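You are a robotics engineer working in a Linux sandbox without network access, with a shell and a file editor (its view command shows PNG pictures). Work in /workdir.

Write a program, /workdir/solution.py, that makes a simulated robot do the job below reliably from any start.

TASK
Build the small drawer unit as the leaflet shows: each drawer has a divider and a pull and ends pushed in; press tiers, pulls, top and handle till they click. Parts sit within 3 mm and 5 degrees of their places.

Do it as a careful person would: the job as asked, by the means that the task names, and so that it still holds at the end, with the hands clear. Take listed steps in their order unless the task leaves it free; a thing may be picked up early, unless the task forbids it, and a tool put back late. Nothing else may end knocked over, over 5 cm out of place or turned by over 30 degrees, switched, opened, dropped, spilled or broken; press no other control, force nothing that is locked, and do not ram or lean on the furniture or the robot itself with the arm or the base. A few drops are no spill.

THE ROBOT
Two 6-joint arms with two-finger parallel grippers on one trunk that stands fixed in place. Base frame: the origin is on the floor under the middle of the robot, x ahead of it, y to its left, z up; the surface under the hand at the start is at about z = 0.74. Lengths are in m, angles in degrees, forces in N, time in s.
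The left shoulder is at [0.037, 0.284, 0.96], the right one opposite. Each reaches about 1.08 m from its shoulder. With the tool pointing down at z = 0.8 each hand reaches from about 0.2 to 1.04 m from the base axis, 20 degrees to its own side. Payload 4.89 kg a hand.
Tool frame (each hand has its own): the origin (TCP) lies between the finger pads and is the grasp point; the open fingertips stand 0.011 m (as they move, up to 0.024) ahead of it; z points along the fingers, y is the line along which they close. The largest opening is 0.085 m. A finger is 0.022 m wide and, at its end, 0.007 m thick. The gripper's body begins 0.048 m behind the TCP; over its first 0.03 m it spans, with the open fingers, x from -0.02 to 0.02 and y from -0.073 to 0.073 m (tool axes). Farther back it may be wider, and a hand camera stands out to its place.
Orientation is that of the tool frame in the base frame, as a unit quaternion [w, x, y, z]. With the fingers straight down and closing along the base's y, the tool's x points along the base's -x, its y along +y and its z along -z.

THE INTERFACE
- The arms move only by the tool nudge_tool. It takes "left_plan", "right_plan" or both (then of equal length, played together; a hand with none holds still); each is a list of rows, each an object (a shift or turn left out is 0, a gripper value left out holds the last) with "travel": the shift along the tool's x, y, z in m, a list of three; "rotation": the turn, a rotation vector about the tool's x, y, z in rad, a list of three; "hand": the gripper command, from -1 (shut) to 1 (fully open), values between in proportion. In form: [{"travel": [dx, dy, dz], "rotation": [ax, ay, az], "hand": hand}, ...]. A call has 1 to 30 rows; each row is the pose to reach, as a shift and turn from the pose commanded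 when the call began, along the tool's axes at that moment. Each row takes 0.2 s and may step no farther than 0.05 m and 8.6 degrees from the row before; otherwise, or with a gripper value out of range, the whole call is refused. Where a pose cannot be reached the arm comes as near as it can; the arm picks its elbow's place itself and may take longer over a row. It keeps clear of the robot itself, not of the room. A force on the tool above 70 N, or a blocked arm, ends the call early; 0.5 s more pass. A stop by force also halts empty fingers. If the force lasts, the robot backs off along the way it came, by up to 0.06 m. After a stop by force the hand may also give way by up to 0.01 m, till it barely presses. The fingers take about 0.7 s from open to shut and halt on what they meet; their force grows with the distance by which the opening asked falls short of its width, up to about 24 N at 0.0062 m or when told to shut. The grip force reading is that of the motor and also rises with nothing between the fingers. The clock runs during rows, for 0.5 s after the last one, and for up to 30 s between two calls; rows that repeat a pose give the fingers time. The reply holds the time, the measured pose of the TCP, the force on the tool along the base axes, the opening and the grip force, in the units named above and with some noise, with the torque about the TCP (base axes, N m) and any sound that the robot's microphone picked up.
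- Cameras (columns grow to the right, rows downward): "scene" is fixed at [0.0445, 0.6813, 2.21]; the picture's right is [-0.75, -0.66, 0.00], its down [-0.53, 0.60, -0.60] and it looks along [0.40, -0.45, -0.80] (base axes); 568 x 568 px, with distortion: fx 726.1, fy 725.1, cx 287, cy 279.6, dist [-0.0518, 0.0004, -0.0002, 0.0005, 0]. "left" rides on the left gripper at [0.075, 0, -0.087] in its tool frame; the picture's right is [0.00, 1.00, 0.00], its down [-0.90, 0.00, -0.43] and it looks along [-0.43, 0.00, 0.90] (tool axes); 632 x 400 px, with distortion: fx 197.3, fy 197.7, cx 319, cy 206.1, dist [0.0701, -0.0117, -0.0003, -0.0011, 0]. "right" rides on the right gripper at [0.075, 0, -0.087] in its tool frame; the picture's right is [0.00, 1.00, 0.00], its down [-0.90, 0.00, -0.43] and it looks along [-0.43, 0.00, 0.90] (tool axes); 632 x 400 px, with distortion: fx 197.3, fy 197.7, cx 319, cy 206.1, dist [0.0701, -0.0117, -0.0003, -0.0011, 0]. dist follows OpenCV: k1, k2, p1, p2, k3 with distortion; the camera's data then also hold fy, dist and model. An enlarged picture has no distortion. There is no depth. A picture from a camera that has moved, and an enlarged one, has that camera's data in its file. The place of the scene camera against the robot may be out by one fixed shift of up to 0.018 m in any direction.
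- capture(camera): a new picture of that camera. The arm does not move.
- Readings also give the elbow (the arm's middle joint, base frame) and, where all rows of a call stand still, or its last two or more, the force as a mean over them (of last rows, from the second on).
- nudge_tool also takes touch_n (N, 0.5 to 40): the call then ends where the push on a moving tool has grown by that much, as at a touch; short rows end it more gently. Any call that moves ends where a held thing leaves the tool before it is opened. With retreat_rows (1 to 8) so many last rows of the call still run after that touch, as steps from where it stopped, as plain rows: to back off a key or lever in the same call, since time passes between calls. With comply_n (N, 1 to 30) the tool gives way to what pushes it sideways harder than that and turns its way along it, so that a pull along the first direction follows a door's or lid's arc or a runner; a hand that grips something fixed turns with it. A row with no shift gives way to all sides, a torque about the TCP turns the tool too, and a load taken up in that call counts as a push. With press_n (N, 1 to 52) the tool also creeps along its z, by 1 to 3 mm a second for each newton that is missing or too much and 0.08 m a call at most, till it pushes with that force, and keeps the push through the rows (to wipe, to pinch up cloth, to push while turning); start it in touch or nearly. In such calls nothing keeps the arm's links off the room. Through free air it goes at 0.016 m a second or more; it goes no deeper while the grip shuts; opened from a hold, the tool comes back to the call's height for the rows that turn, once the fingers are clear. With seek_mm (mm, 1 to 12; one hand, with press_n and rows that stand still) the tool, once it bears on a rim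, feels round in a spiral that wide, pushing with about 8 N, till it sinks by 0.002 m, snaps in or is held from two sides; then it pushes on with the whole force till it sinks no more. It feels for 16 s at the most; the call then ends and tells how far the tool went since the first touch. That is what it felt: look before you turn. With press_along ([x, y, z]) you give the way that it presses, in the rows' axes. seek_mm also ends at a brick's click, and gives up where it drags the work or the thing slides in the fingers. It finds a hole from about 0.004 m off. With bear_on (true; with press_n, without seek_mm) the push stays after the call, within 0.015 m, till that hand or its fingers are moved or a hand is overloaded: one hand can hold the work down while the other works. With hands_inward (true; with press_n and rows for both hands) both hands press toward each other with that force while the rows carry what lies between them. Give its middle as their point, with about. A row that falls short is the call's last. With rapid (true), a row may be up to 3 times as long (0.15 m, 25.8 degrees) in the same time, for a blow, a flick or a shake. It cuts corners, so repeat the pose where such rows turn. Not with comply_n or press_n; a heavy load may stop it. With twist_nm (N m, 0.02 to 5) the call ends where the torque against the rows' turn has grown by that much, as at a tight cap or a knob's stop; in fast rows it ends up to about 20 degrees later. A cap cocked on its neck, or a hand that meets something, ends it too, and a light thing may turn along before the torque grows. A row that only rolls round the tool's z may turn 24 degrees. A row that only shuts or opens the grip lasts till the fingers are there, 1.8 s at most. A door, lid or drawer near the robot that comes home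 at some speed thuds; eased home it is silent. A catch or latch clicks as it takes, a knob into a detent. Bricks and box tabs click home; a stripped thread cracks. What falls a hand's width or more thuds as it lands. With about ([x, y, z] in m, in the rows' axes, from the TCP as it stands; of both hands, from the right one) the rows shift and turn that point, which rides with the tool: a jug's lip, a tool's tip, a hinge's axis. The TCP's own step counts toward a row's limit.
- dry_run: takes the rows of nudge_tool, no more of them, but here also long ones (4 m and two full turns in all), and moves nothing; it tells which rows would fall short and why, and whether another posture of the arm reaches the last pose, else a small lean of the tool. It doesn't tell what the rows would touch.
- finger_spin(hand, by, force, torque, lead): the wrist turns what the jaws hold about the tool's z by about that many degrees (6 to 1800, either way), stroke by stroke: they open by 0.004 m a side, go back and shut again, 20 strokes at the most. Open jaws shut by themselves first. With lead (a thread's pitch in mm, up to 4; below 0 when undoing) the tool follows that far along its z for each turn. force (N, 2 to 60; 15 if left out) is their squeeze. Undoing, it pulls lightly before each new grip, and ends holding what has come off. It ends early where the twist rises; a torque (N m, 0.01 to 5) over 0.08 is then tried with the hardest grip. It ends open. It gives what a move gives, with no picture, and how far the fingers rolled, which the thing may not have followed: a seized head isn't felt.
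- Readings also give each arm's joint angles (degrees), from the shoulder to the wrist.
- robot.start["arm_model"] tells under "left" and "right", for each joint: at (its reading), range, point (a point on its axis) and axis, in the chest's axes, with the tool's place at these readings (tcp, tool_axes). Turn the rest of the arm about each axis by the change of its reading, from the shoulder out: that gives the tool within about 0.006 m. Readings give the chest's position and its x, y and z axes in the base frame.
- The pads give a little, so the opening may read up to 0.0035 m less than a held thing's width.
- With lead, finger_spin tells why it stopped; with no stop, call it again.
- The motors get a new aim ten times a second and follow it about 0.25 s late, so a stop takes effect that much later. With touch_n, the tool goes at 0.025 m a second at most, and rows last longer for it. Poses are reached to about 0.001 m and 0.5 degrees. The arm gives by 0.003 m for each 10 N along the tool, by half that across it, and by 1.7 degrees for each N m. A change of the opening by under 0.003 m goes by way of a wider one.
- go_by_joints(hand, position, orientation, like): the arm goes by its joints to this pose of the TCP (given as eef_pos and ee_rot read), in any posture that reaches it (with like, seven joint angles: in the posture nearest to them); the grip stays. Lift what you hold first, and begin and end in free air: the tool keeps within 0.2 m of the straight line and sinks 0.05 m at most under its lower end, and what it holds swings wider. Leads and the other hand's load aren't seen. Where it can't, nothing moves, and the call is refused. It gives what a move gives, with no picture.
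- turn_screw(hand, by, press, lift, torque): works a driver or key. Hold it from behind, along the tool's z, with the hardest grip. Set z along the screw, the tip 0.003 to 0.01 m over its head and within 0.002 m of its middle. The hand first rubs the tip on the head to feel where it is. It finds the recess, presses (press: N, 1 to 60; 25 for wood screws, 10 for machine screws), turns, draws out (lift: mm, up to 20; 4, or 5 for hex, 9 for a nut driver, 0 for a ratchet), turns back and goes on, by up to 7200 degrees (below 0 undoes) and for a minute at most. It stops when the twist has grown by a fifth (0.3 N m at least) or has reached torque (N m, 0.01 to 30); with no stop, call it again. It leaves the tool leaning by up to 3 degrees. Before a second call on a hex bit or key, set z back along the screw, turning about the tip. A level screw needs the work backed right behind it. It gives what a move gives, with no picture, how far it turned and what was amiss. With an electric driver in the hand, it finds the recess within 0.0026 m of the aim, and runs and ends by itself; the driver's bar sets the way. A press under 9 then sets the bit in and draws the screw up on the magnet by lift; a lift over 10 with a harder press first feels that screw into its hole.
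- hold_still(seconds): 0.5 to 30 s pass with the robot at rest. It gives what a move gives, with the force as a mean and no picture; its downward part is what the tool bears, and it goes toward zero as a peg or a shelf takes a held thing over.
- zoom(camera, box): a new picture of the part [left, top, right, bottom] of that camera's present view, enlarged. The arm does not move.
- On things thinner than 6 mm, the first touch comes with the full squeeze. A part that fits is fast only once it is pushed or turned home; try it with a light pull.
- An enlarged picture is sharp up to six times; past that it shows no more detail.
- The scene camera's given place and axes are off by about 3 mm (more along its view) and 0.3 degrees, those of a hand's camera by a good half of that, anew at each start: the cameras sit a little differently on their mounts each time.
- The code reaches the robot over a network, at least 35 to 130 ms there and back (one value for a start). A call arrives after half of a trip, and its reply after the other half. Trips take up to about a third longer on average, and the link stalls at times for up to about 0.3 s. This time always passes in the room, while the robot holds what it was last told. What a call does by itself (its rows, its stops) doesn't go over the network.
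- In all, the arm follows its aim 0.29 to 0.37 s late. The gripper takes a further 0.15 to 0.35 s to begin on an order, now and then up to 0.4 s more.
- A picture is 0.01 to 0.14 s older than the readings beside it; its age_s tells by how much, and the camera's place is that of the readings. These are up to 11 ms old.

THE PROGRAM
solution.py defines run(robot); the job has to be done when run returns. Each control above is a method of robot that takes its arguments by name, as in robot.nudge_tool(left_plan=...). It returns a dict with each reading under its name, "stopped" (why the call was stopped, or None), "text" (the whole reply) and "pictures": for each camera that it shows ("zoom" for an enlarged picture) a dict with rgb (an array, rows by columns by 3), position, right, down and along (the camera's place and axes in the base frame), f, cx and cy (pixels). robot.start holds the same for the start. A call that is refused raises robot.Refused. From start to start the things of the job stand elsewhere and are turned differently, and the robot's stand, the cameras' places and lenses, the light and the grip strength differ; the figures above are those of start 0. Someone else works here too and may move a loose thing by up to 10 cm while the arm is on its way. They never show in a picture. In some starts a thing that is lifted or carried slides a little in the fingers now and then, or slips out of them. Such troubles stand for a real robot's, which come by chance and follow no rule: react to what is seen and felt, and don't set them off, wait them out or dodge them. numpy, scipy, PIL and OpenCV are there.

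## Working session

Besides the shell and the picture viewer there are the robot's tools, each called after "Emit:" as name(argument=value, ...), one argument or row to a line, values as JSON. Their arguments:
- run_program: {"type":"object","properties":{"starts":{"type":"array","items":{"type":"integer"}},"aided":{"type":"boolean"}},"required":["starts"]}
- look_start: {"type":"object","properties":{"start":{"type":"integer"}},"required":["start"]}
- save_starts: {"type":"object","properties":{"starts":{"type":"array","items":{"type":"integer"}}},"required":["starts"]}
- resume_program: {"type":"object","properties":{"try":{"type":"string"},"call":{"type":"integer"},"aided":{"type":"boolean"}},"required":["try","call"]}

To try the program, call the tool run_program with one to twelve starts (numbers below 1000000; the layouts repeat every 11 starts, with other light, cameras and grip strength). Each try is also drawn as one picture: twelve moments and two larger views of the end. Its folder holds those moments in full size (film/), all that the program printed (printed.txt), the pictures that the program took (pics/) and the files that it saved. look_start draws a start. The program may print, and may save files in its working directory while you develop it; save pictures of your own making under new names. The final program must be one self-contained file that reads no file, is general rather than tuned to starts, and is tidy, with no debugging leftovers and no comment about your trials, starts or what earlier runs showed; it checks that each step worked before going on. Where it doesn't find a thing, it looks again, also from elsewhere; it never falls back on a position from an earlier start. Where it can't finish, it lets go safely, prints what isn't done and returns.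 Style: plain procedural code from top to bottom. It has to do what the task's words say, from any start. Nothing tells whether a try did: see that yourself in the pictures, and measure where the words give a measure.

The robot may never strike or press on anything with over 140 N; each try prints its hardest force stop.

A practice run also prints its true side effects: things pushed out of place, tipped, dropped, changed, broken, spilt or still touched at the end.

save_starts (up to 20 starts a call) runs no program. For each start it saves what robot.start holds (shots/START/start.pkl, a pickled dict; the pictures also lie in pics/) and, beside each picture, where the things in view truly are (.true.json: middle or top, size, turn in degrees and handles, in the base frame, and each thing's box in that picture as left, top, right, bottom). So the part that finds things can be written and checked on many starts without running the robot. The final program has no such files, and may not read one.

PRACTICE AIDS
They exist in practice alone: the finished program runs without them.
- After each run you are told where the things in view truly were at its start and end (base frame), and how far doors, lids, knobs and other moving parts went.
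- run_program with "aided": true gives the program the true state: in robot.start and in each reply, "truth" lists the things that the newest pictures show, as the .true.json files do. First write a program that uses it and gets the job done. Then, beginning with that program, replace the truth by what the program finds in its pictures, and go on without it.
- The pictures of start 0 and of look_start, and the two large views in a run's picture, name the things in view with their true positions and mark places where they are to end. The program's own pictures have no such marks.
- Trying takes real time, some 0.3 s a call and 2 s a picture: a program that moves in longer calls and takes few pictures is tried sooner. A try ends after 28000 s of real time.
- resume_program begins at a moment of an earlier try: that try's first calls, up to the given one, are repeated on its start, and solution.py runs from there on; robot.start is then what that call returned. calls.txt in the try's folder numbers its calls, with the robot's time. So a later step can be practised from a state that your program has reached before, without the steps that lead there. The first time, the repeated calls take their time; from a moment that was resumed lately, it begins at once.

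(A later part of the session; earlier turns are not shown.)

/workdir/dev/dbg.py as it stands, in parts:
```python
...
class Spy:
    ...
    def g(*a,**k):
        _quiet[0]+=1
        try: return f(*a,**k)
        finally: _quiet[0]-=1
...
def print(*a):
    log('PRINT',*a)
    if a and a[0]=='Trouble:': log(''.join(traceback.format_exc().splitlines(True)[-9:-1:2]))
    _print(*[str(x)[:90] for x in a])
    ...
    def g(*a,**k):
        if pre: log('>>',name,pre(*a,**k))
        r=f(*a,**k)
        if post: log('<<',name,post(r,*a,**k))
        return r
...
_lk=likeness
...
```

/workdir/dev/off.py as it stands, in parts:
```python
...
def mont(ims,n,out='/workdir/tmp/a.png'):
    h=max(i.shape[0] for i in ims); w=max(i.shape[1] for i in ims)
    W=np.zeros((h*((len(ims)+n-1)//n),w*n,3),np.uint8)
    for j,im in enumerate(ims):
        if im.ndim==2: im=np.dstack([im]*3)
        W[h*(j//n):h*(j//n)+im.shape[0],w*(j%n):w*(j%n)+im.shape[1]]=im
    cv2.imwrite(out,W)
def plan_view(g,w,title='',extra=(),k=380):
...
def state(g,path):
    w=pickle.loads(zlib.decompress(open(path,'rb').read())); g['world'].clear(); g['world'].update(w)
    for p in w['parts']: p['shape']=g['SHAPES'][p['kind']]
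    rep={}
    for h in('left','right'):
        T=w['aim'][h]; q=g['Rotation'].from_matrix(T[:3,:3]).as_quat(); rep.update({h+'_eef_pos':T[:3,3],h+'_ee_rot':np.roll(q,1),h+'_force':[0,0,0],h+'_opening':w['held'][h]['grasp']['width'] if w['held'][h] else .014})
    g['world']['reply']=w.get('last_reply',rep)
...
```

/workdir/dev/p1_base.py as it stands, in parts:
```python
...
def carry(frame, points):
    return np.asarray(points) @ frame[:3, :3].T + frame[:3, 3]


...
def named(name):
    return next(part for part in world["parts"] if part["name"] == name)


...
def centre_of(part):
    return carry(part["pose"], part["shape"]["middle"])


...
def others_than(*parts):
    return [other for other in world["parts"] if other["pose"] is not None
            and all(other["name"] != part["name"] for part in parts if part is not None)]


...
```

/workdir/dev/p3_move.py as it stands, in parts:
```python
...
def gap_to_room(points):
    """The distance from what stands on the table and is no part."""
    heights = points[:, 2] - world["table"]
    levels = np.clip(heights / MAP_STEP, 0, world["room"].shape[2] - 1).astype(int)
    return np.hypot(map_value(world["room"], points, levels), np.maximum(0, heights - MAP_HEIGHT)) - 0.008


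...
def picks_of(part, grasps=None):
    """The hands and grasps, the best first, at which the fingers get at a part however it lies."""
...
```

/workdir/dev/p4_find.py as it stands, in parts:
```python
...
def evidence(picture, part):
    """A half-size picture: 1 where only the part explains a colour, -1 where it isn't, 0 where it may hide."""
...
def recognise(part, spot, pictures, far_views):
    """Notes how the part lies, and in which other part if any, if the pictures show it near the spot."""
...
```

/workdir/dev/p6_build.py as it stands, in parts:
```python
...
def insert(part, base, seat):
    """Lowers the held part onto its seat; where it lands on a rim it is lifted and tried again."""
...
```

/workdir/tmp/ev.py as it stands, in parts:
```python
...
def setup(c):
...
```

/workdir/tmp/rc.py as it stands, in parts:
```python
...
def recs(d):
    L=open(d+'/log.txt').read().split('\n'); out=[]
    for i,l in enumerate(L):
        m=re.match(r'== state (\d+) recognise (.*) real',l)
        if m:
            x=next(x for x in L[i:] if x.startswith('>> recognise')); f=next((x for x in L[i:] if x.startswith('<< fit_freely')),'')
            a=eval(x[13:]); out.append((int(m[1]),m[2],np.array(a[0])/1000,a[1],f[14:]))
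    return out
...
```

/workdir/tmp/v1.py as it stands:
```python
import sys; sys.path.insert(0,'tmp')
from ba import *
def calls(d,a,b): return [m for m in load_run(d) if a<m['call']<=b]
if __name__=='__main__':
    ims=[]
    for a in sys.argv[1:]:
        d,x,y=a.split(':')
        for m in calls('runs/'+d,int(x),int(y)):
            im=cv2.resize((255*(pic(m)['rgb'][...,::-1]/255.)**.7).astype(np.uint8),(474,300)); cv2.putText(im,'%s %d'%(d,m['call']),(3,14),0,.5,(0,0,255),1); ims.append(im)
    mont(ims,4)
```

```bash
cd /workdir && cat > tmp/t18.py <<'EOF'
import os; os.environ['OMP_NUM_THREADS']=os.environ['OPENBLAS_NUM_THREADS']='1'
import sys; sys.path.insert(0,'tmp')
from hs import *
cv2.setNumThreads(1)
J=[]
for d in sorted(glob.glob('runs/%s*'%sys.argv[1])):
    seen=[]
    for c,name,spot,true,was in recs(d):
        state(g,d+'/state_%03d.pkl'%c); part=named(name)
        tr=[t for t in true if all(np.linalg.norm(np.array(t[0])/1000-centre_of(o))>.012 for o in others_than(part) if o['kind']==part['kind'])]
        pos=any(np.linalg.norm(np.array(t[0])/1000-spot)<.05 for t in tr)
        if not pos and (any(np.linalg.norm(s-spot)<.03 for s in seen) or spot[0]>1.05): continue
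        seen.append(spot); J.append((not pos,d,c,name,spot,tr,was))
J.sort(key=lambda j:j[0]); print(len(J),sum(not j[0] for j in J))
_ff=g['fit_freely']; _lk=g['likeness']; K={}
def ff(*a):
    r=_ff(*a); K['f']=r; return r
def lk(p,v,a,m):
    K['v']=v; return _lk(p,v,a,m)
g['fit_freely']=ff; g['likeness']=lk
for neg,d,c,name,spot,tr,was in J[int(sys.argv[2])::2]:
    part,far,close=setup(d,c,name); recognise(part,spot,close,[evidence(p,part) for p in far])
    T,r=K['f']; m=carry(T,part['shape']['middle']); e=min([np.linalg.norm(m*1000-t[0]) for t in tr]+[999])
    print('NEG' if neg else 'POS','%s:%d'%(d[5:],c),name,'acc' if part['pose'] is not None else 'rej','err %.0f'%e,'e%.2f c%.2f lk%.2f'%(r['edges'],r['colour'],_lk(part,K['v'],T[None,:3,:3],m[None])[0]),np.round(m*1000),np.round(T[2,:3],2),tr,flush=True)
EOF
nohup python tmp/t18.py 031 0 > tmp/o0.txt 2>&1 &
cd /workdir; nohup python tmp/t18.py 031 1 > tmp/o1.txt 2>&1 &
cd /workdir; awk '/^== state 473 /,/^== end /' runs/031_start49/log.txt | grep -v "best \|^#.*l\[.*r\[\|File\|\^\^" | cut -c1-200 | head -120
```

```text
== state 473 hunt divider 1 real 1206
>> hunt divider 1
<< likely_spots [[865.0, 45.0, 743.0], [790.0, -5.0, 785.0], [715.0, 235.0, 743.0], [725.0, -10.0, 792.0]]
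#474 t1061.7 l[8] [749.3, 113.8, 895.3] F[-0.6, -0.3, -0.3] o14.0   
#476 t1066.2 r[16] [866.0, -132.1, 839.6] F[-0.1, -1.0, -0.1] o34.5   
#478 t1069.5 l[11] [865.2, 181.3, 895.1] F[-0.9, 0.4, 0.4] o14.0   
#480 t1073.7 l[15] [870.8, 45.9, 945.2] F[0.0, 0.5, -0.3] o14.0   
== state 481 recognise divider 1 real 1222
>> recognise ([865.0, 45.0, 743.0], [([870.0, 43.0, 741.0], -57.0, 90)])
<< likely_spots [[865.0, 45.0, 743.0], [775.0, -5.0, 785.0], [695.0, -65.0, 785.0], [815.0, 495.0, 799.0]]
  fit84 divider 1 ['l', 'r', 'l', 'l'] e0.75 c0.78 [286, 192, 283, 256] [0.0, 0.0, 0.0, 0.01, -0.0, -0.0]
<< fit_freely ([0.75, 0.78, 559.06], [870.0, 43.0, 741.4], [-0.0, 1.0, 0.01], 'gap', -0.3, True)
<< fit_freely  likeness 2.12
<< recognise ([870.0, 43.0, 741.4], 'up', [-0.0, 1.0, 0.0], None)
<< hunt ([870.0, 43.0, 741.4], 'up', [-0.0, 1.0, 0.0], 'yaw', -57, 'TRUE', [([870.0, 43.0, 741.0], -57.0, 90)])
== state 481 hunt divider 3 real 1227
>> hunt divider 3
<< likely_spots [[795.0, -15.0, 792.0], [1020.0, 440.0, 834.0], [1020.0, 5.0, 799.0], [1065.0, -530.0, 757.0]]
#482 t1081.5 r[6] [794.7, -148.8, 944.0] F[0.3, -0.4, -0.1] o34.5   
#484 t1085.8 l[15] [794.6, 44.0, 984.6] F[-0.1, 0.0, 0.4] o14.0   
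#486 t1089.0 l[10] [705.0, 139.5, 886.4] F[-0.1, 0.2, -0.5] o14.0   
#488 t1091.9 r[8] [824.7, -65.6, 985.4] F[0.9, 0.4, -0.3] o34.5   
== state 489 recognise divider 3 real 1248
>> recognise ([795.0, -15.0, 792.0], [([754.0, -58.0, 761.0], 90.0, 0)])
<< likely_spots [[695.0, -70.0, 785.0], [765.0, -5.0, 785.0], [705.0, -135.0, 841.0], [700.0, -5.0, 785.0]]
  fit85 divider 3 ['r', 'l', 'l', 'r'] e0.44 c0.48 [126, 59, 71, 49] [0.0, -0.0, -0.0, 0.0, 0.01, -0.01]
<< fit_freely ([0.44, 0.48, 121.26], [745.2, -19.6, 795.6], [-0.0, 0.72, -0.69], 'gap', -0.3, True)
<< recognise None
#490 t1101.2 l[20] [952.8, 323.9, 984.5] F[0.0, 0.2, -0.1] o14.0   
#492 t1104.8 l[13] [801.3, 439.3, 1054.0] F[-0.5, 0.2, 0.2] o14.0   
#494 t1108.6 l[13] [910.8, 629.2, 1054.5] F[0.0, 0.0, -0.5] o14.0   
#496 t1114.5 l[24] [930.5, 287.2, 928.0] F[-0.5, -0.8, 0.2] o14.0   
== state 497 recognise divider 3 real 1271
>> recognise ([1020.0, 440.0, 834.0], [])
<< likely_spots [[695.0, -65.0, 785.0], [785.0, -10.0, 792.0], [720.0, -5.0, 785.0], [775.0, -115.0, 778.0]]
  fit86 divider 3 ['l', 'l', 'l', 'l'] e0.49 c0.33 [160, 152, 167, 147] [0.0, -0.0, 0.0, 0.01, -0.0, -0.0]
<< fit_freely ([0.49, 0.33, 269.54], [1057.4, 459.6, 790.3], [-0.87, 0.31, 0.39], 'gap', 0.0, True)
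<< recognise None
#498 t1123.3 r[15] [903.3, -61.3, 948.0] F[0.4, 0.2, 0.7] o34.5   
#500 t1128.8 l[22] [931.5, 158.2, 894.0] F[-0.3, 0.0, 0.7] o14.0   
#502 t1131.4 r[8] [931.3, -148.6, 893.2] F[0.2, -0.6, -0.1] o34.5   
#504 t1134.1 l[8] [866.2, 93.7, 893.6] F[0.0, -0.4, -0.2] o14.0   
== state 505 recognise divider 3 real 1294
>> recognise ([1020.0, 5.0, 799.0], [])
<< likely_spots [[695.0, -65.0, 785.0], [785.0, -10.0, 792.0], [720.0, -5.0, 785.0], [775.0, -115.0, 778.0]]
  fit87 divider 3 ['r', 'l', 'r', 'l'] e0.58 c0.63 [160, 269, 231, 140] [0.0, -0.0, -0.0, 0.0, -0.0, -0.0]
<< fit_freely ([0.59, 0.63, 397.9], [1022.1, 21.3, 760.0], [-0.07, -0.71, 0.7], 'gap', 5.0, True)
<< fit_freely  likeness 1.23
<< recognise ([1022.1, 21.3, 760.0], 'up', [-0.07, -0.71, 0.7], None)
<< hunt ([1022.1, 21.3, 760.0], 'up', [-0.07, -0.71, 0.7], 'yaw', 89, 'TRUE', [])
== state 505 divider real 1301
>> advance divider
>> pick_up ('divider 3', 'left', 'tilt', 46, 'w', 2.9, [2.0, -0.0, 39.0], 2.6)
#506 t1142.9 l[11] [943.4, 24.1, 838.0] F[0.1, 0.2, 0.6] o14.0   
  fit88 divider 3 ['l'] e0.81 c0.35 [230] [0.1, 0.7, -0.0, 0.0, 0.0, -0.47]
#508 t1147.7 l[19] [1004.5, 26.8, 775.5] F[0.6, -0.1, -0.3] o14.0 {'touch_n': 5}  
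#509 t1149.0 l[1] [1004.5, 26.8, 775.5] F[0.1, -0.1, -0.0] o0.1   
#510 t1150.5 l[1] [1004.5, 26.8, 775.5] F[-0.2, 0.1, -0.1] o14.1   
PRINT Trouble: the fingers did not close on the divider 3
    r=f(*a,**k)
    close_on(hand, part, grasp)

== state 510 recover real 1312
>> take_stock None
#511 t1153.8 l[10] [1004.3, 26.2, 835.5] F[0.2, 0.7, 0.2] o14.1 {'touch_n': 20}  
#512 t1157.4 r[14] [600.6, -400.8, 1058.6] F[0.0, 0.3, -0.4] o34.5   
#513 t1162.6 l[22] [599.9, 398.3, 1062.4] F[0.1, 0.4, -0.1] o14.1   
>> survey 
<< survey [('grey tier', [744.0, -58.0, 740.0, -90]), ('yellow tier', [711.0, 77.0, 740.0, -88]), ('top tray', [735.0, -240.0, 740.0, 0]), ('drawer 3', [922.0, -137.0, 740.0, -104]), ('pull 2', [986.0
== state 525 divider real 1339
>> advance divider
>> pick_up ('divider 3', 'left', 'tilt', 47, 'w', 2.9, [4.0, -0.0, 39.0], 3.3)
#526 t1180.5 l[17] [950.3, 24.6, 839.0] F[0.1, 0.3, -0.7] o14.1   
  fit89 divider 3 ['l'] e0.63 c0.19 [163] [0.1, -5.0, 0.4, 0.0, 0.0, -1.46]
PRINT Trouble: the divider 3 is not where it was
    return join(part, base, plan)
    pick_up(part, plan)

== state 527 recover real 1345
>> take_stock None
#528 t1183.0 r[7] [601.4, -398.9, 1059.3] F[-0.6, 0.8, -0.8] o34.5   
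#529 t1188.4 l[23] [601.1, 400.2, 1062.5] F[0.0, 0.7, 0.3] o14.1   
>> survey 
<< survey [('grey tier', [744.0, -57.0, 740.0, -90]), ('yellow tier', [711.0, 77.0, 740.0, -88]), ('top tray', [735.0, -240.0, 740.0, 0]), ('drawer 3', [922.0, -136.0, 740.0, -104]), ('pull 2', [987.0
== state 541 hunt divider 3 real 1366
>> hunt divider 3
<< likely_spots [[1035.0, 10.0, 785.0], [1020.0, 80.0, 820.0], [1060.0, -530.0, 757.0], [725.0, 540.0, 883.0]]
#542 t1204.0 l[7] [900.9, 8.9, 935.6] F[0.1, 1.0, -0.5] o14.1   
#544 t1207.5 l[12] [945.5, 163.3, 879.6] F[0.0, -0.1, -0.3] o14.1   
#546 t1211.2 r[13] [945.4, -145.5, 880.4] F[0.0, 0.2, 0.2] o34.5   
#548 t1213.8 l[8] [881.0, 98.6, 879.7] F[-0.3, 0.3, 0.1] o14.1   
== state 549 recognise divider 3 real 1378
>> recognise ([1035.0, 10.0, 785.0], [])
<< likely_spots [[695.0, -65.0, 785.0], [785.0, -10.0, 792.0], [720.0, -5.0, 785.0], [775.0, -115.0, 785.0]]
  fit90 divider 3 ['l', 'l', 'r', 'l'] e0.67 c0.63 [191, 271, 223, 164] [0.0, -0.0, -0.0, -0.0, 0.0, -0.0]
<< fit_freely ([0.67, 0.63, 461.59], [1030.0, 9.2, 751.9], [0.0, -0.72, -0.7], 'gap', 0.2, True)
<< fit_freely  likeness 1.41
<< recognise ([1030.0, 9.2, 751.9], 'up', [0.0, 0.72, 0.7], None)
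<< hunt ([1030.0, 9.2, 751.9], 'up', [0.0, 0.72, 0.7], 'yaw', -89, 'TRUE', [])
== state 549 divider real 1386
>> advance divider
>> pick_up ('divider 3', 'left', 'tilt', 48, 'w', 2.9, [-6.0, 0.0, 47.0], 6.4)
#550 t1223.4 l[11] [940.8, 13.3, 837.8] F[0.6, 0.1, 0.7] o14.1   
  fit91 divider 3 ['l'] e0.51 c0.35 [161] [-0.1, -1.7, -0.1, 0.0, 0.0, -0.42]
  fit92 divider 3 ['l'] e0.54 c0.35 [168] [-1.0, -2.3, 0.0, 0.0, 0.0, -0.7]
#552 t1228.4 l[20] [1005.4, 15.0, 774.0] F[-0.1, 1.4, -0.6] o14.1 {'touch_n': 5}  
#553 t1229.7 l[1] [1005.5, 15.1, 774.1] F[-0.0, -0.2, -0.2] o0.0   
#554 t1231.1 l[1] [1005.5, 15.1, 774.1] F[0.1, 0.1, 0.0] o13.8   
PRINT Trouble: the fingers did not close on the divider 3
    r=f(*a,**k)
    close_on(hand, part, grasp)

== state 554 recover real 1396
>> take_stock None
#555 t1234.4 l[11] [1006.5, 15.2, 834.6] F[0.2, -0.2, 0.2] o13.8 {'touch_n': 20}  
#556 t1238.0 r[14] [599.1, -399.4, 1061.1] F[0.1, 0.3, 0.2] o34.5   
#557 t1243.4 l[23] [601.5, 400.0, 1060.6] F[1.0, -0.6, -0.6] o13.8   
>> survey 
<< survey [('grey tier', [744.0, -58.0, 740.0, -90]), ('yellow tier', [711.0, 77.0, 740.0, -88]), ('top tray', [735.0, -240.0, 740.0, 0]), ('drawer 3', [922.0, -136.0, 740.0, -104]), ('pull 2', [986.0
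== state 569 divider real 1420
```

```bash
cd /workdir && python - <<'EOF'
import cv2,numpy as np
cv2.imwrite('tmp/a.png',np.vstack([cv2.resize(cv2.imread('runs/031_start49/fit%03d.jpg'%k),None,fx=.75,fy=.75) for k in(87,90)]))
EOF
cat tmp/o0.txt tmp/o1.txt | cut -c1-200
```

```text
(no output)
```

View /workdir/tmp/a.png

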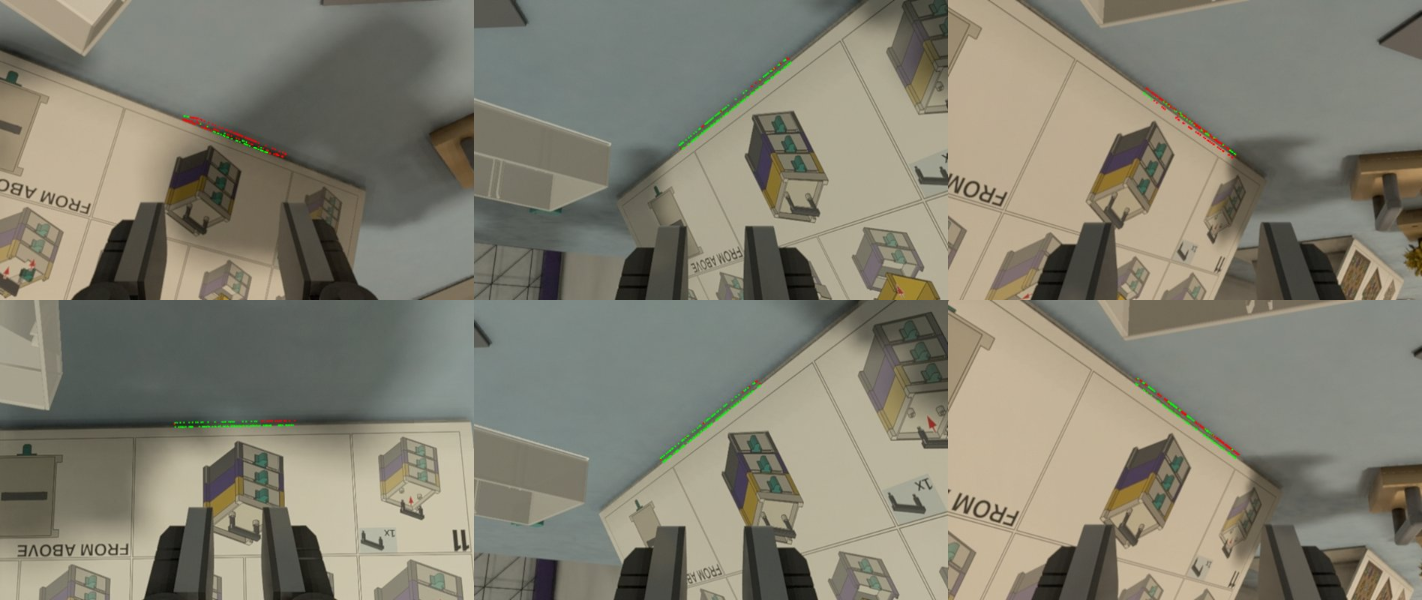

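```bash
cd /workdir && cat > tmp/t19.py <<'EOF'
import sys; sys.path.insert(0,'tmp')
from rc import *
ims=[]
for a in sys.argv[1:]:
    d,c=a.split(':'); state(g,'runs/%s/state_%03d.pkl'%(d,int(c)))
    ims.append(plan_view(g,world,a,k=800)[:480,200:960])
    for p in others_than():
        if p['astray']: print(a,p['name'],np.round(centre_of(p)*1000),np.round(p['pose'][2,:3],2),'room gap',gap_to_room(carry(p['pose'],p['shape']['skin'])).min(),len(list(itertools.islice(picks_of(p),50))))
mont(ims,2)
EOF
grep -B3 "PRINT Trouble: the fingers don't" runs/031_start46/log.txt | grep "== state"; python tmp/t19.py 031_start39:566 031_start40:347 031_start40:612 031_start46:$(grep -B3 "PRINT Trouble: the fingers don't" runs/031_start46/log.txt | grep "== state" | head -1 | cut -d' ' -f3); cat tmp/o0.txt tmp/o1.txt | cut -c1-200
```

```text
031_start39:566 divider 3 [1086.  541.  859.] [-0.02  0.6   0.8 ] room gap -0.008 0
031_start40:347 divider 2 [1077.  460.  759.] [-0.    0.01  1.  ] room gap -0.0009289324209094049 0
031_start40:612 divider 3 [1003.  498.  776.] [ 0.47 -0.74  0.48] room gap -0.008 0
116 48
POS 031_start39:150 divider 1 acc err 0 e0.63 c0.87 lk0.93 [849. 130. 741.] [-0.    1.    0.07] [([797.0, 118.0, 744.0], -2.0, 95), ([849.0, 130.0, 741.0], -14.0, 90)]
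POS 031_start39:225 divider 1 acc err 1 e0.73 c0.92 lk2.18 [ 871. -182.  742.] [-0.    1.   -0.03] [([870.0, -182.0, 741.0], 42.0, 90)]
POS 031_start39:382 yellow tier acc err 1 e0.73 c0.96 lk1.47 [ 719. -168.  764.] [ 0. -0.  1.] [([719.0, -167.0, 765.0], 78.0, 0)]
POS 031_start39:422 divider 2 acc err 1 e0.80 c0.85 lk1.98 [759. 156. 741.] [ 0.   -1.    0.01] [([759.0, 157.0, 741.0], 3.0, 90)]
116 48
POS 031_start39:183 divider 2 acc err 1 e0.73 c0.85 lk1.31 [797. 119. 744.] [ 0.03  0.99 -0.11] [([797.0, 118.0, 744.0], -2.0, 95)]
POS 031_start39:256 divider 2 acc err 1 e0.78 c0.87 lk1.91 [796. 134. 742.] [ 0.  1. -0.] [([796.0, 134.0, 741.0], 2.0, 90)]
POS 031_start39:408 divider 2 acc err 1 e0.87 c0.89 lk1.41 [791. 136. 741.] [0.   1.   0.04] [([792.0, 136.0, 741.0], 2.0, 90)]
POS 031_start39:436 divider 2 acc err 1 e0.81 c0.82 lk1.86 [742. 189. 742.] [ 0.   -1.   -0.02] [([742.0, 189.0, 741.0], 3.0, 90)]
POS 031_start40:117 divider 1 acc err 1 e0.66 c0.84 lk1.64 [841. 153. 754.] [-0.01  0.   -1.  ] [([840.0, 153.0, 755.0], -60.0, 0)]Traceback (most recent call last):
  File "/workdir/tmp/t19.py", line 5, in <module>
    d,c=a.split(':'); state(g,'runs/%s/state_%03d.pkl'%(d,int(c)))
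                                                          ~~~^^^
ValueError: invalid literal for int() with base 10: ''
```

View /workdir/tmp/a.png

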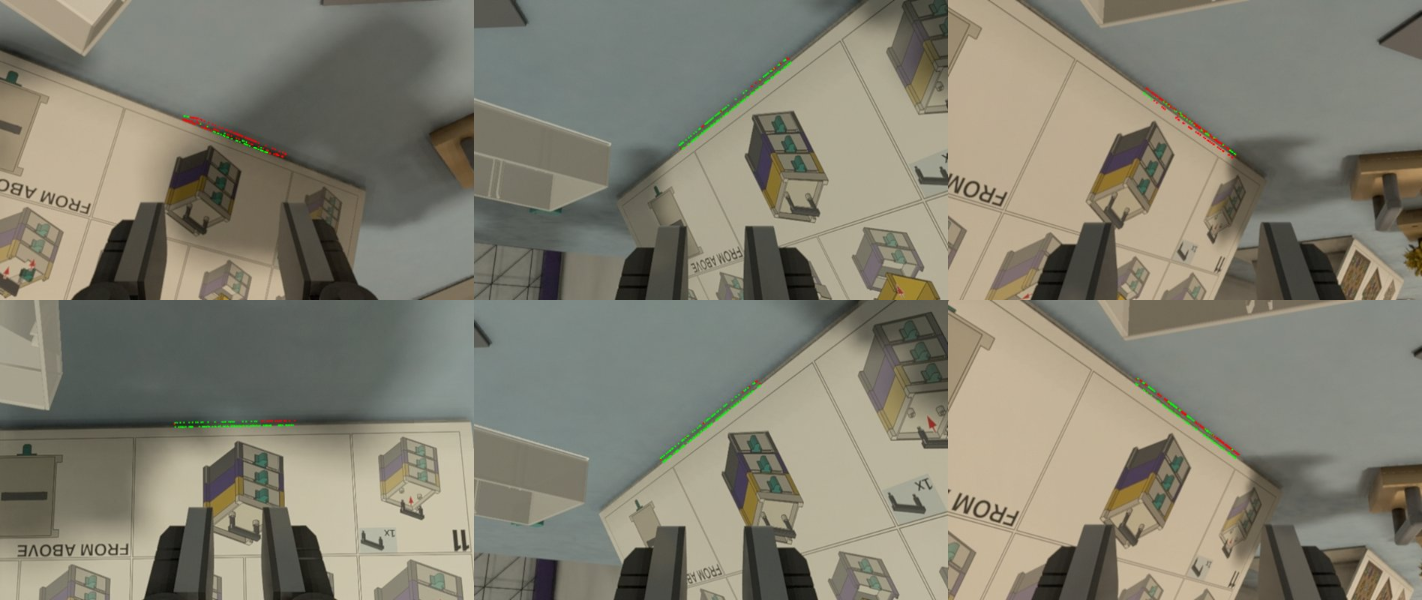

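```bash
cd /workdir && ls && ls dev tmp runs | head -150 && md5sum solution.py tmp/dev_029/solution.py && wc -l dev/*.py && tail -5 tmp/o0.txt tmp/o1.txt; ps aux | grep python | head
```

```text
dev
pics
runs
shots
solution.py
start0
tmp
dev:
base0.py
build.py
cad.py
dbg.py
e1.py
e2.py
e3.py
e4.py
e5.py
e6.py
e7.py
e8.py
edge.py
fit1.py
fit2.py
full.py
off.py
ortho.py
p1_base.py
p2_see.py
p3_move.py
p4_find.py
p5_job.py
p6_build.py
slip.py
sub.py

runs:
002_start1
003_start1
004_start1
005_start1
006_start1
007_start0
007_start1
007_start10
007_start2
007_start3
007_start4
007_start5
007_start6
007_start7
007_start8
007_start9
008_start5
009_start5
010_start5
011_start5
012_start5
013_start5
014_start5
015_start5
016_start5
017_start1
017_start5
018_start1
018_start5
019_start5
020_start11
020_start13
021_start14
021_start15
021_start17
021_start18
021_start19
021_start20
022_start15
022_start19
022_start21
022_start23
022_start24
022_start25
022_start26
022_start27
023_start1
023_start3
023_start4
023_start6
024_start2
024_start5
024_start7
024_start8
025_start15
025_start28
025_start29
025_start30
025_start31
025_start32
025_start33
025_start34
025_start35
025_start36
025_start37
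025_start38
026_start28
026_start29
026_start36
026_start38
027_start0
027_start1
027_start2
027_start3
027_start4
027_start6
027_start7
027_start8
028_start10
028_start13
028_start14
028_start2
028_start3
028_start4
028_start5
028_start9
029_start39
029_start40
029_start41
029_start42
029_start43
029_start44
029_start45
029_start46
029_start47
029_start48
029_start49
029_start50
030_start39
030_start40
030_start43
030_start46
030_start49
030_start51
030_start52
030_start53
031_start39
031_start40
031_start41
031_start42
031_start43
031_start45
031_start46
031_start49

tmp:
a.png
att.py
b.png
ba.py
ba2.py
424406f30d4f39fdb8e2c5dba542143b  solution.py
606c5ca445c2f3e98d6cc6838e7ff0ad  tmp/dev_029/solution.py
    42 dev/base0.py
    11 dev/build.py
   123 dev/cad.py
   105 dev/dbg.py
    58 dev/e1.py
    17 dev/e2.py
    40 dev/e3.py
    21 dev/e4.py
    60 dev/e5.py
    58 dev/e6.py
    32 dev/e7.py
    37 dev/e8.py
    28 dev/edge.py
    11 dev/fit1.py
    13 dev/fit2.py
     7 dev/full.py
    61 dev/off.py
    17 dev/ortho.py
   453 dev/p1_base.py
   421 dev/p2_see.py
   362 dev/p3_move.py
   279 dev/p4_find.py
   237 dev/p5_job.py
   419 dev/p6_build.py
    38 dev/slip.py
     4 dev/sub.py
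  2954 total
agent     2881  0.0  0.0   4320  2696 ?        S    13:23   0:00 grep pythontail: option used in invalid context -- 5
```

```bash
cd /workdir && cat dev/p4_find.py
```

```text
# -------------------------------------------------------------- the survey

# Stops of both hands: x, the left and the right y, height, yaw and tilt.
SURVEYS = (
    [(0.775, 0.36, -0.16, 0.28, 0, 0), (0.895, 0.36, -0.16, 0.28, 0, 15),
     (0.895, 0.1, -0.42, 0.28, 0, 15), (0.775, 0.1, -0.42, 0.28, 0, 0)],
    [(0.72, 0.05, -0.52, 0.27, -30, 0), (0.88, 0.2, -0.52, 0.27, 0, 20),
     (0.86, 0.24, -0.29, 0.27, -60, 0), (0.72, 0.24, -0.29, 0.27, 60, 0)])
CLOSE_VIEWS = [(0.76, 0.2, -0.26, 0.16, -115, 0), (0.78, 0.2, -0.26, 0.17, 0, 10), (0.76, 0.22, -0.28, 0.16, 115, 0)]


def list_parts():
    for colour in ("grey", "yellow", "purple"):
        new_part(colour + " tier", "tier", colour)
    new_part("top tray", "tray", "white")
    for kind, colour in (("drawer", "white"), ("pull", "teal")):
        for number in (1, 2, 3):
            new_part("%s %d" % (kind, number), kind, colour)
    rack = new_part("rack", "rack", "wood")
    for slot in range(3):
        mount(new_part("divider %d" % (slot + 1), "divider", "grey"), rack, pose((0, 0.035 * slot, 0.006)))
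    new_part("handle", "handle", "grey")


def overview(stops):
    """Both hands take a picture at each stop."""
    pictures = []
    for x, left_y, right_y, height, yaw, tilt in stops:
        goals = {hand: pose((x, y, world["table"] + height), tool_axes(yaw * SIDE[hand], tilt))
                 for hand, y in zip(HANDS, (left_y, right_y))}
        paths = {hand: sweep(hand, world["aim"][hand], goal) for hand, goal in goals.items()}
        if play({hand: path + path[-1:] for hand, path in paths.items()}) and world["reply"]["stopped"]:
            raise RuntimeError("the hands were stopped during the survey")
        for hand in HANDS:
            lens = world["lens"][hand]
            pictures.append(snap(hand, (lens["cx"] - 190, 0, lens["cx"] + 190, 240)))
    return pictures


def find(part, pictures):
    """Looks for an upright part, with all that rests on it."""
    rack, last = named("rack"), part["last"]
    if part["placed"]:
        top = max((copy for copy in with_riders(part, np.eye(4)) if copy["kind"] in HOLLOW),
                  key=lambda copy: copy["pose"][2, 3])
        tops = proposals(top, pictures, world["table"] + top["pose"][2, 3], (last[:3, 3], 0.15), 8)
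        poses = [min((place @ pose(axes=turn(UP, yaw)) @ inverse(top["pose"]) for yaw in (0, 180)),
                     key=lambda each: apart(last, each)[1]) for place in tops]
    elif part["kind"] == "handle" and rack["pose"] is not None:
        holes = rack["pose"] @ pose((0, 0.107, 0.007))
        poses = [holes] + proposals(part, pictures, world["table"] + 0.016, (holes[:3, 3], 0.06), 8)
    else:
        poses = proposals(part, pictures, world["table"], ((0.9, 0.0), 1.0), 12)
    place, quality = best_pose(part, pictures, poses)
    if quality > 0.2:
        put(part, place)


def confirm(part, pictures):
    """Checks that a part, and what lies loose on it, is about where it was; if not, it is lost."""
    place, quality = best_pose(part, pictures, [part["pose"]])
    if quality < 0.2:
        return lose(part)
    put(part, place)
    if part["base"] is not None:
        part["seat"] = inverse(part["base"]["pose"]) @ place


# ------------------------------------------------------------- fallen parts

LOOK_ALIKES = ({"white", "grey"}, {"hand", "grey"}, {"hand", "white"}, {"wood", "yellow"})


def paint(image, picture, frame, boxes, value):
    """Fills the outlines of the boxes, a little grown."""
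    boxes = boxes + 0.002 * np.tile((-1, 1), 3)
    corners = boxes[:, [(x, y, z) for x in (0, 1) for y in (2, 3) for z in (4, 5)]]
    for spots in np.clip(8 * pixels(picture, carry(frame, corners)), -1e6, 1e6).astype(np.int32):
        cv2.fillConvexPoly(image, cv2.convexHull(spots), value, shift=3)


def evidence(picture, part):
    """A half-size picture: 1 where only the part explains a colour, -1 where it isn't, 0 where it may hide."""
    bare, other_colour, like_colour, white_floor, grey_ground = range(5)
    blocks = []
    for frame, boxes, _, colour in covers_in(picture, [part]):
        alike = colour == part["colour"] or {colour, part["colour"]} in LOOK_ALIKES
        for box in boxes:
            floor = min(box[1] - box[0], box[3] - box[2]) > 0.07 and box[5] < 0.02 and frame[2, 2] > 0.99
            label = like_colour if alike else bare if floor else other_colour
            if floor and (colour, part["colour"]) == ("white", "grey"):
                label = white_floor
            if (colour, part["colour"]) == ("grey", "white"):
                label = grey_ground
            blocks.append((carry(frame, box.reshape(3, 2).T)[:, 2].max(), frame, box, label))
    labels = np.zeros(picture["rgb"].shape[:2], np.uint8)
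    for _, frame, box, label in sorted(blocks, key=lambda block: block[0]):
        paint(labels, picture, frame, box[None], label)
    shown, light = 2 * colour_mask(picture, part["colour"]) - 1, tints(picture)[..., 2]
    lit = cv2.dilate(light * (labels == white_floor), np.ones((int(0.15 * picture["f"]),) * 2, np.uint8))
    patches = cv2.morphologyEx(np.maximum(shown, 0), cv2.MORPH_OPEN, np.ones((5, 5)))
    values = np.choose(labels, [shown, patches, 0 * shown, np.clip((lit - light - 0.5) / 0.25, -1, 1),
                                patches * (1 - colour_mask(picture, "grey"))])
    return {"hand": picture["hand"], "tools": picture["tools"], "rgb": cv2.pyrDown(values),
            "f": picture["f"] / 2, "cx": picture["cx"] / 2, "cy": picture["cy"] / 2}


def new_edges(picture, part):
    """The edges that no known thing explains, at half size: a smooth field of twice the angle across them."""
    dx, dy = (cv2.Sobel(shades(picture), -1, *way) / 4 for way in ((1, 0), (0, 1)))
    slope = np.sqrt((dx * dx + dy * dy).sum(2)) + 1e-6
    sharp = np.clip((slope - cv2.GaussianBlur(slope, (0, 0), 2.5)) / 0.04, 0, 1)
    field = np.dstack([(dx * dx - dy * dy).sum(2), 2 * (dx * dy).sum(2)]) * (sharp / slope ** 2)[..., None]
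    for other in others_than(part):
        for spot in edge_samples([other], np.eye(4), picture, 1)[1]:
            cv2.circle(field, (round(spot[0]), round(spot[1])), 4, (0, 0), -1)
    for frame, boxes, _, _ in covers_in(picture, world["parts"]):
        paint(field, picture, frame, boxes, (0, 0))
    return sum(weight * cv2.GaussianBlur(cv2.pyrDown(field), (0, 0), blur) for weight, blur in ((1.3, 1.0), (3.5, 4.0)))


def gap_to_all(points, part):
    """How far points are from whatever the part could rest on."""
    return np.minimum(np.minimum(points[:, 2] - world["table"], gap_to_room(points) + 0.008),
                      gap_to_parts(points, others_than(part), 0.08))


def likely_spots(part, views, searched=()):
    """Points at which all views show the part's colour, the likeliest first: near the way that it was carried."""
    size = np.linalg.norm(part["shape"]["high"] - part["shape"]["low"])
    heights, levels = np.arange(0.003, 0.2, 0.007), []
    for height in heights:
        ground = table_grid(MAP_STEP, height)
        total, count = 0, 0
        for view in views:
            spots = pixels(view, ground)
            total, count = total + in_frame(view, spots) * sample(view["rgb"], spots), count + in_frame(view, spots)
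        level = (world["margin"] > 0) * np.maximum(0, total / (count + 1)) ** 2
        points = ground[level > 0]
        supported, free = gap_to_all(points, part) < size / 3, gap_to_room(points) > size / 12 - 0.009
        level[level > 0] *= supported * np.where(free, 1, 0.1)
        levels.append(level)
    field = ndimage.gaussian_filter(np.dstack(levels), (size / 6 / MAP_STEP, size / 6 / MAP_STEP, 0.8))
    if part["trail"]:
        away = np.linalg.norm((ground[:, :, None] - part["trail"])[..., :2], axis=3).min(2)
        field *= 0.15 + 0.85 * np.exp(-(away[..., None] / 0.1) ** 2)
    for spot in searched:
        field[np.linalg.norm((ground - spot)[..., :2], axis=2) < size / 2 + 0.02] *= 0.2
    found = []
    while len(found) < 4 and field.max() > 0.002:
        i, j, k = np.unravel_index(field.argmax(), field.shape)
        found.append(table_grid(MAP_STEP, heights[k])[i, j])
        field[np.linalg.norm((ground - found[-1])[..., :2], axis=2) < size / 2 + 0.02] = 0
    return found


def likeness(part, views, axes, middles):
    """How well the part, in each of many poses, covers what the views show of its colour and of new edges."""
    shape = part["shape"]
    skin, points, ahead = (middles[:, None] + (each - shape["middle"]) @ axes.transpose(0, 2, 1) for each in (
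        shape["probes"], shape["points"][:70], shape["points"][:70] + MM * shape["along"][:70]))
    total = -100 * np.maximum(0, world["table"] - skin[..., 2].min(1))
    for view in views:
        spots = pixels(view, points)
        dx, dy = np.moveaxis(pixels(view, ahead) - spots, -1, 0)
        even, odd = np.moveaxis(sample(view["edges"], spots), -1, 0)
        edges = (even * (dy * dy - dx * dx) - odd * 2 * dx * dy) / (dx * dx + dy * dy + 0.05)
        total += (sample(view["rgb"], pixels(view, skin)) + 1.5 * in_frame(view, spots) * edges).mean(1) / len(views)
    return total


def match_colour(part, views, spot):
    """Unlike poses near the spot, some level and some in any turn, at which the part suits the views best."""
    shape, rng = part["shape"], world["rng"]
    level = [turn(UP, yaw) @ turn(axis, angle) for yaw in range(0, 360, 6)
             for axis, angle in (((1, 0, 0), 0), ((1, 0, 0), 90), ((1, 0, 0), 180), ((1, 0, 0), 270), ((0, 1, 0), 90))]
    found = []
    for axes, freedom in ((np.array(level), UP), (Rotation.random(900, 0).as_matrix(), np.ones(3))):
        middles, best = np.tile(spot, (len(axes), 1)), np.full(len(axes), -np.inf)
        for scale in np.geomspace(1, 0.1, 130):
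            steps = scale * rng.standard_normal((len(axes), 6)) * (rng.random((len(axes), 6)) < 0.5)
            turned = Rotation.from_rotvec(0.25 * freedom * steps[:, 3:]).as_matrix() @ axes
            moved = middles + (0.005 + 0.06 * shape["high"][0]) * steps[:, :3]
            tried = likeness(part, views, turned, moved)
            better = tried > best
            axes[better], middles[better], best[better] = turned[better], moved[better], tried[better]
            keep = np.argsort(-best)[:max(100, int(0.98 * len(axes)))]
            axes, middles, best = axes[keep], middles[keep], best[keep]
        unlike = []
        for each, middle in zip(axes, middles):
            if all(np.abs((each * other[:3, :3]).sum(0)).min() < 0.97 for other in unlike):
                unlike.append(pose(middle - each @ shape["middle"], each))
        found += unlike[:5]
    return found


def fit_freely(part, pictures, poses):
    """Of the poses and their half turns, each fitted in every way, the one that explains most edges, and its fit."""
    def fitted(place, shift, swing, rough):
        result = fit_at(part, place, pictures, [shift] * 3 + [swing] * 3, rough)
        return result["move"] @ place, result

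    def half_turns(place):
        return [place] + [spun(place, carry(place, part["shape"]["middle"]), axis, 180) for axis in place[:3, :3].T]

    def worst_first(options):
        return sorted(options, key=lambda option: option[1]["gain"])

    swing = 5 if part["kind"] == "pull" else 3
    ranked = worst_first(fitted(each, 3, swing, True) for place in poses for each in half_turns(place))
    best = worst_first(fitted(place, 1.5, swing / 2, False) for place, _ in ranked[-4:])[-1]
    return worst_first(fitted(place, 1.5, swing / 2, False) for place in half_turns(best[0]))[-1]


def look_around(part, spot):
    """Pictures of a spot from four sides."""
    marker, pictures = dict(part, pose=pose(spot - part["shape"]["middle"])), []
    for _ in range(4):
        options = [(viewpoint(hand, [marker], pictures), hand) for hand in HANDS]
        if any(view for view, _ in options):
            (_, tool), hand = min((option for option in options if option[0]), key=lambda option: option[0][0])
            travel(hand, tool)
            pictures.append(look(hand, [marker], 0.045))
    return pictures


def recognise(part, spot, pictures, far_views):
    """Notes how the part lies, and in which other part if any, if the pictures show it near the spot."""
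    views = [dict(evidence(picture, part), edges=new_edges(picture, part)) for picture in pictures]
    spot = next((each for each in likely_spots(part, views + far_views) if np.linalg.norm(each - spot) < 0.08), spot)
    place, result = fit_freely(part, pictures, match_colour(part, views, spot))
    if (not is_sound(result, 0.52) or not -0.012 < gap_to_all(carry(place, part["shape"]["skin"]), part).min() < 0.006
            or likeness(part, views, place[None, :3, :3], carry(place, [part["shape"]["middle"]])) < 0.7):
        return
    if part["kind"] == "divider":
        middle, face = carry(place, part["shape"]["middle"]), place[:3, 1] * np.sign(place[2, 1])
        if face[2] > np.cos(np.radians(4)):
            place = spun(place, middle, np.cross(face, UP), np.degrees(1))
        if place[2, 2] < 0:
            place = spun(place, middle, place[:3, 0], 180)
    part["astray"] = True
    put(part, place)
    for other in sorted(others_than(part), key=lambda other: other["pose"][2, 3]):
        inside = np.abs(carry(inverse(other["pose"]), centre_of(part))[:2]) < 0.9 * other["shape"]["high"][:2]
        if other["kind"] in HOLLOW and inside.all() and other["pose"][2, 3] < centre_of(part)[2] - 0.002:
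            mount(part, other, inverse(other["pose"]) @ place)


def hunt(part, pictures):
    """Looks closely wherever a missing part's colour shows; the part may lie in any way."""
    far_views = [evidence(picture, part) for picture in pictures]
    for spot in likely_spots(part, far_views, part["searched"]):
        recognise(part, spot, look_around(part, spot), far_views)
        if part["pose"] is not None:
            break
        part["searched"].append(spot)


def survey():
    """Finds out where every part is, looking from more places if one is missing. Returns the pictures."""
    pictures = overview(SURVEYS[0])
    if not world["tint"]:
        learn_table_tint(pictures)
        outline_table(pictures)
    for part in mounted_on(None):
        if part["pose"] is not None and not holder_of(part):
            confirm(part, pictures)
    for stops in ([], SURVEYS[1]):
        missing = [part for part in mounted_on(None) if part["pose"] is None and not part["astray"]]
        pictures += overview(stops) if missing else []
        for part in missing:
            find(part, pictures)
    for part in mounted_on(None):
        if part["placed"] and part["pose"] is None:
            put(part, part["last"])
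    for part in others_than():
        if part["base"] is not None and not part["placed"]:
            confirm(part, pictures)
    return pictures
```

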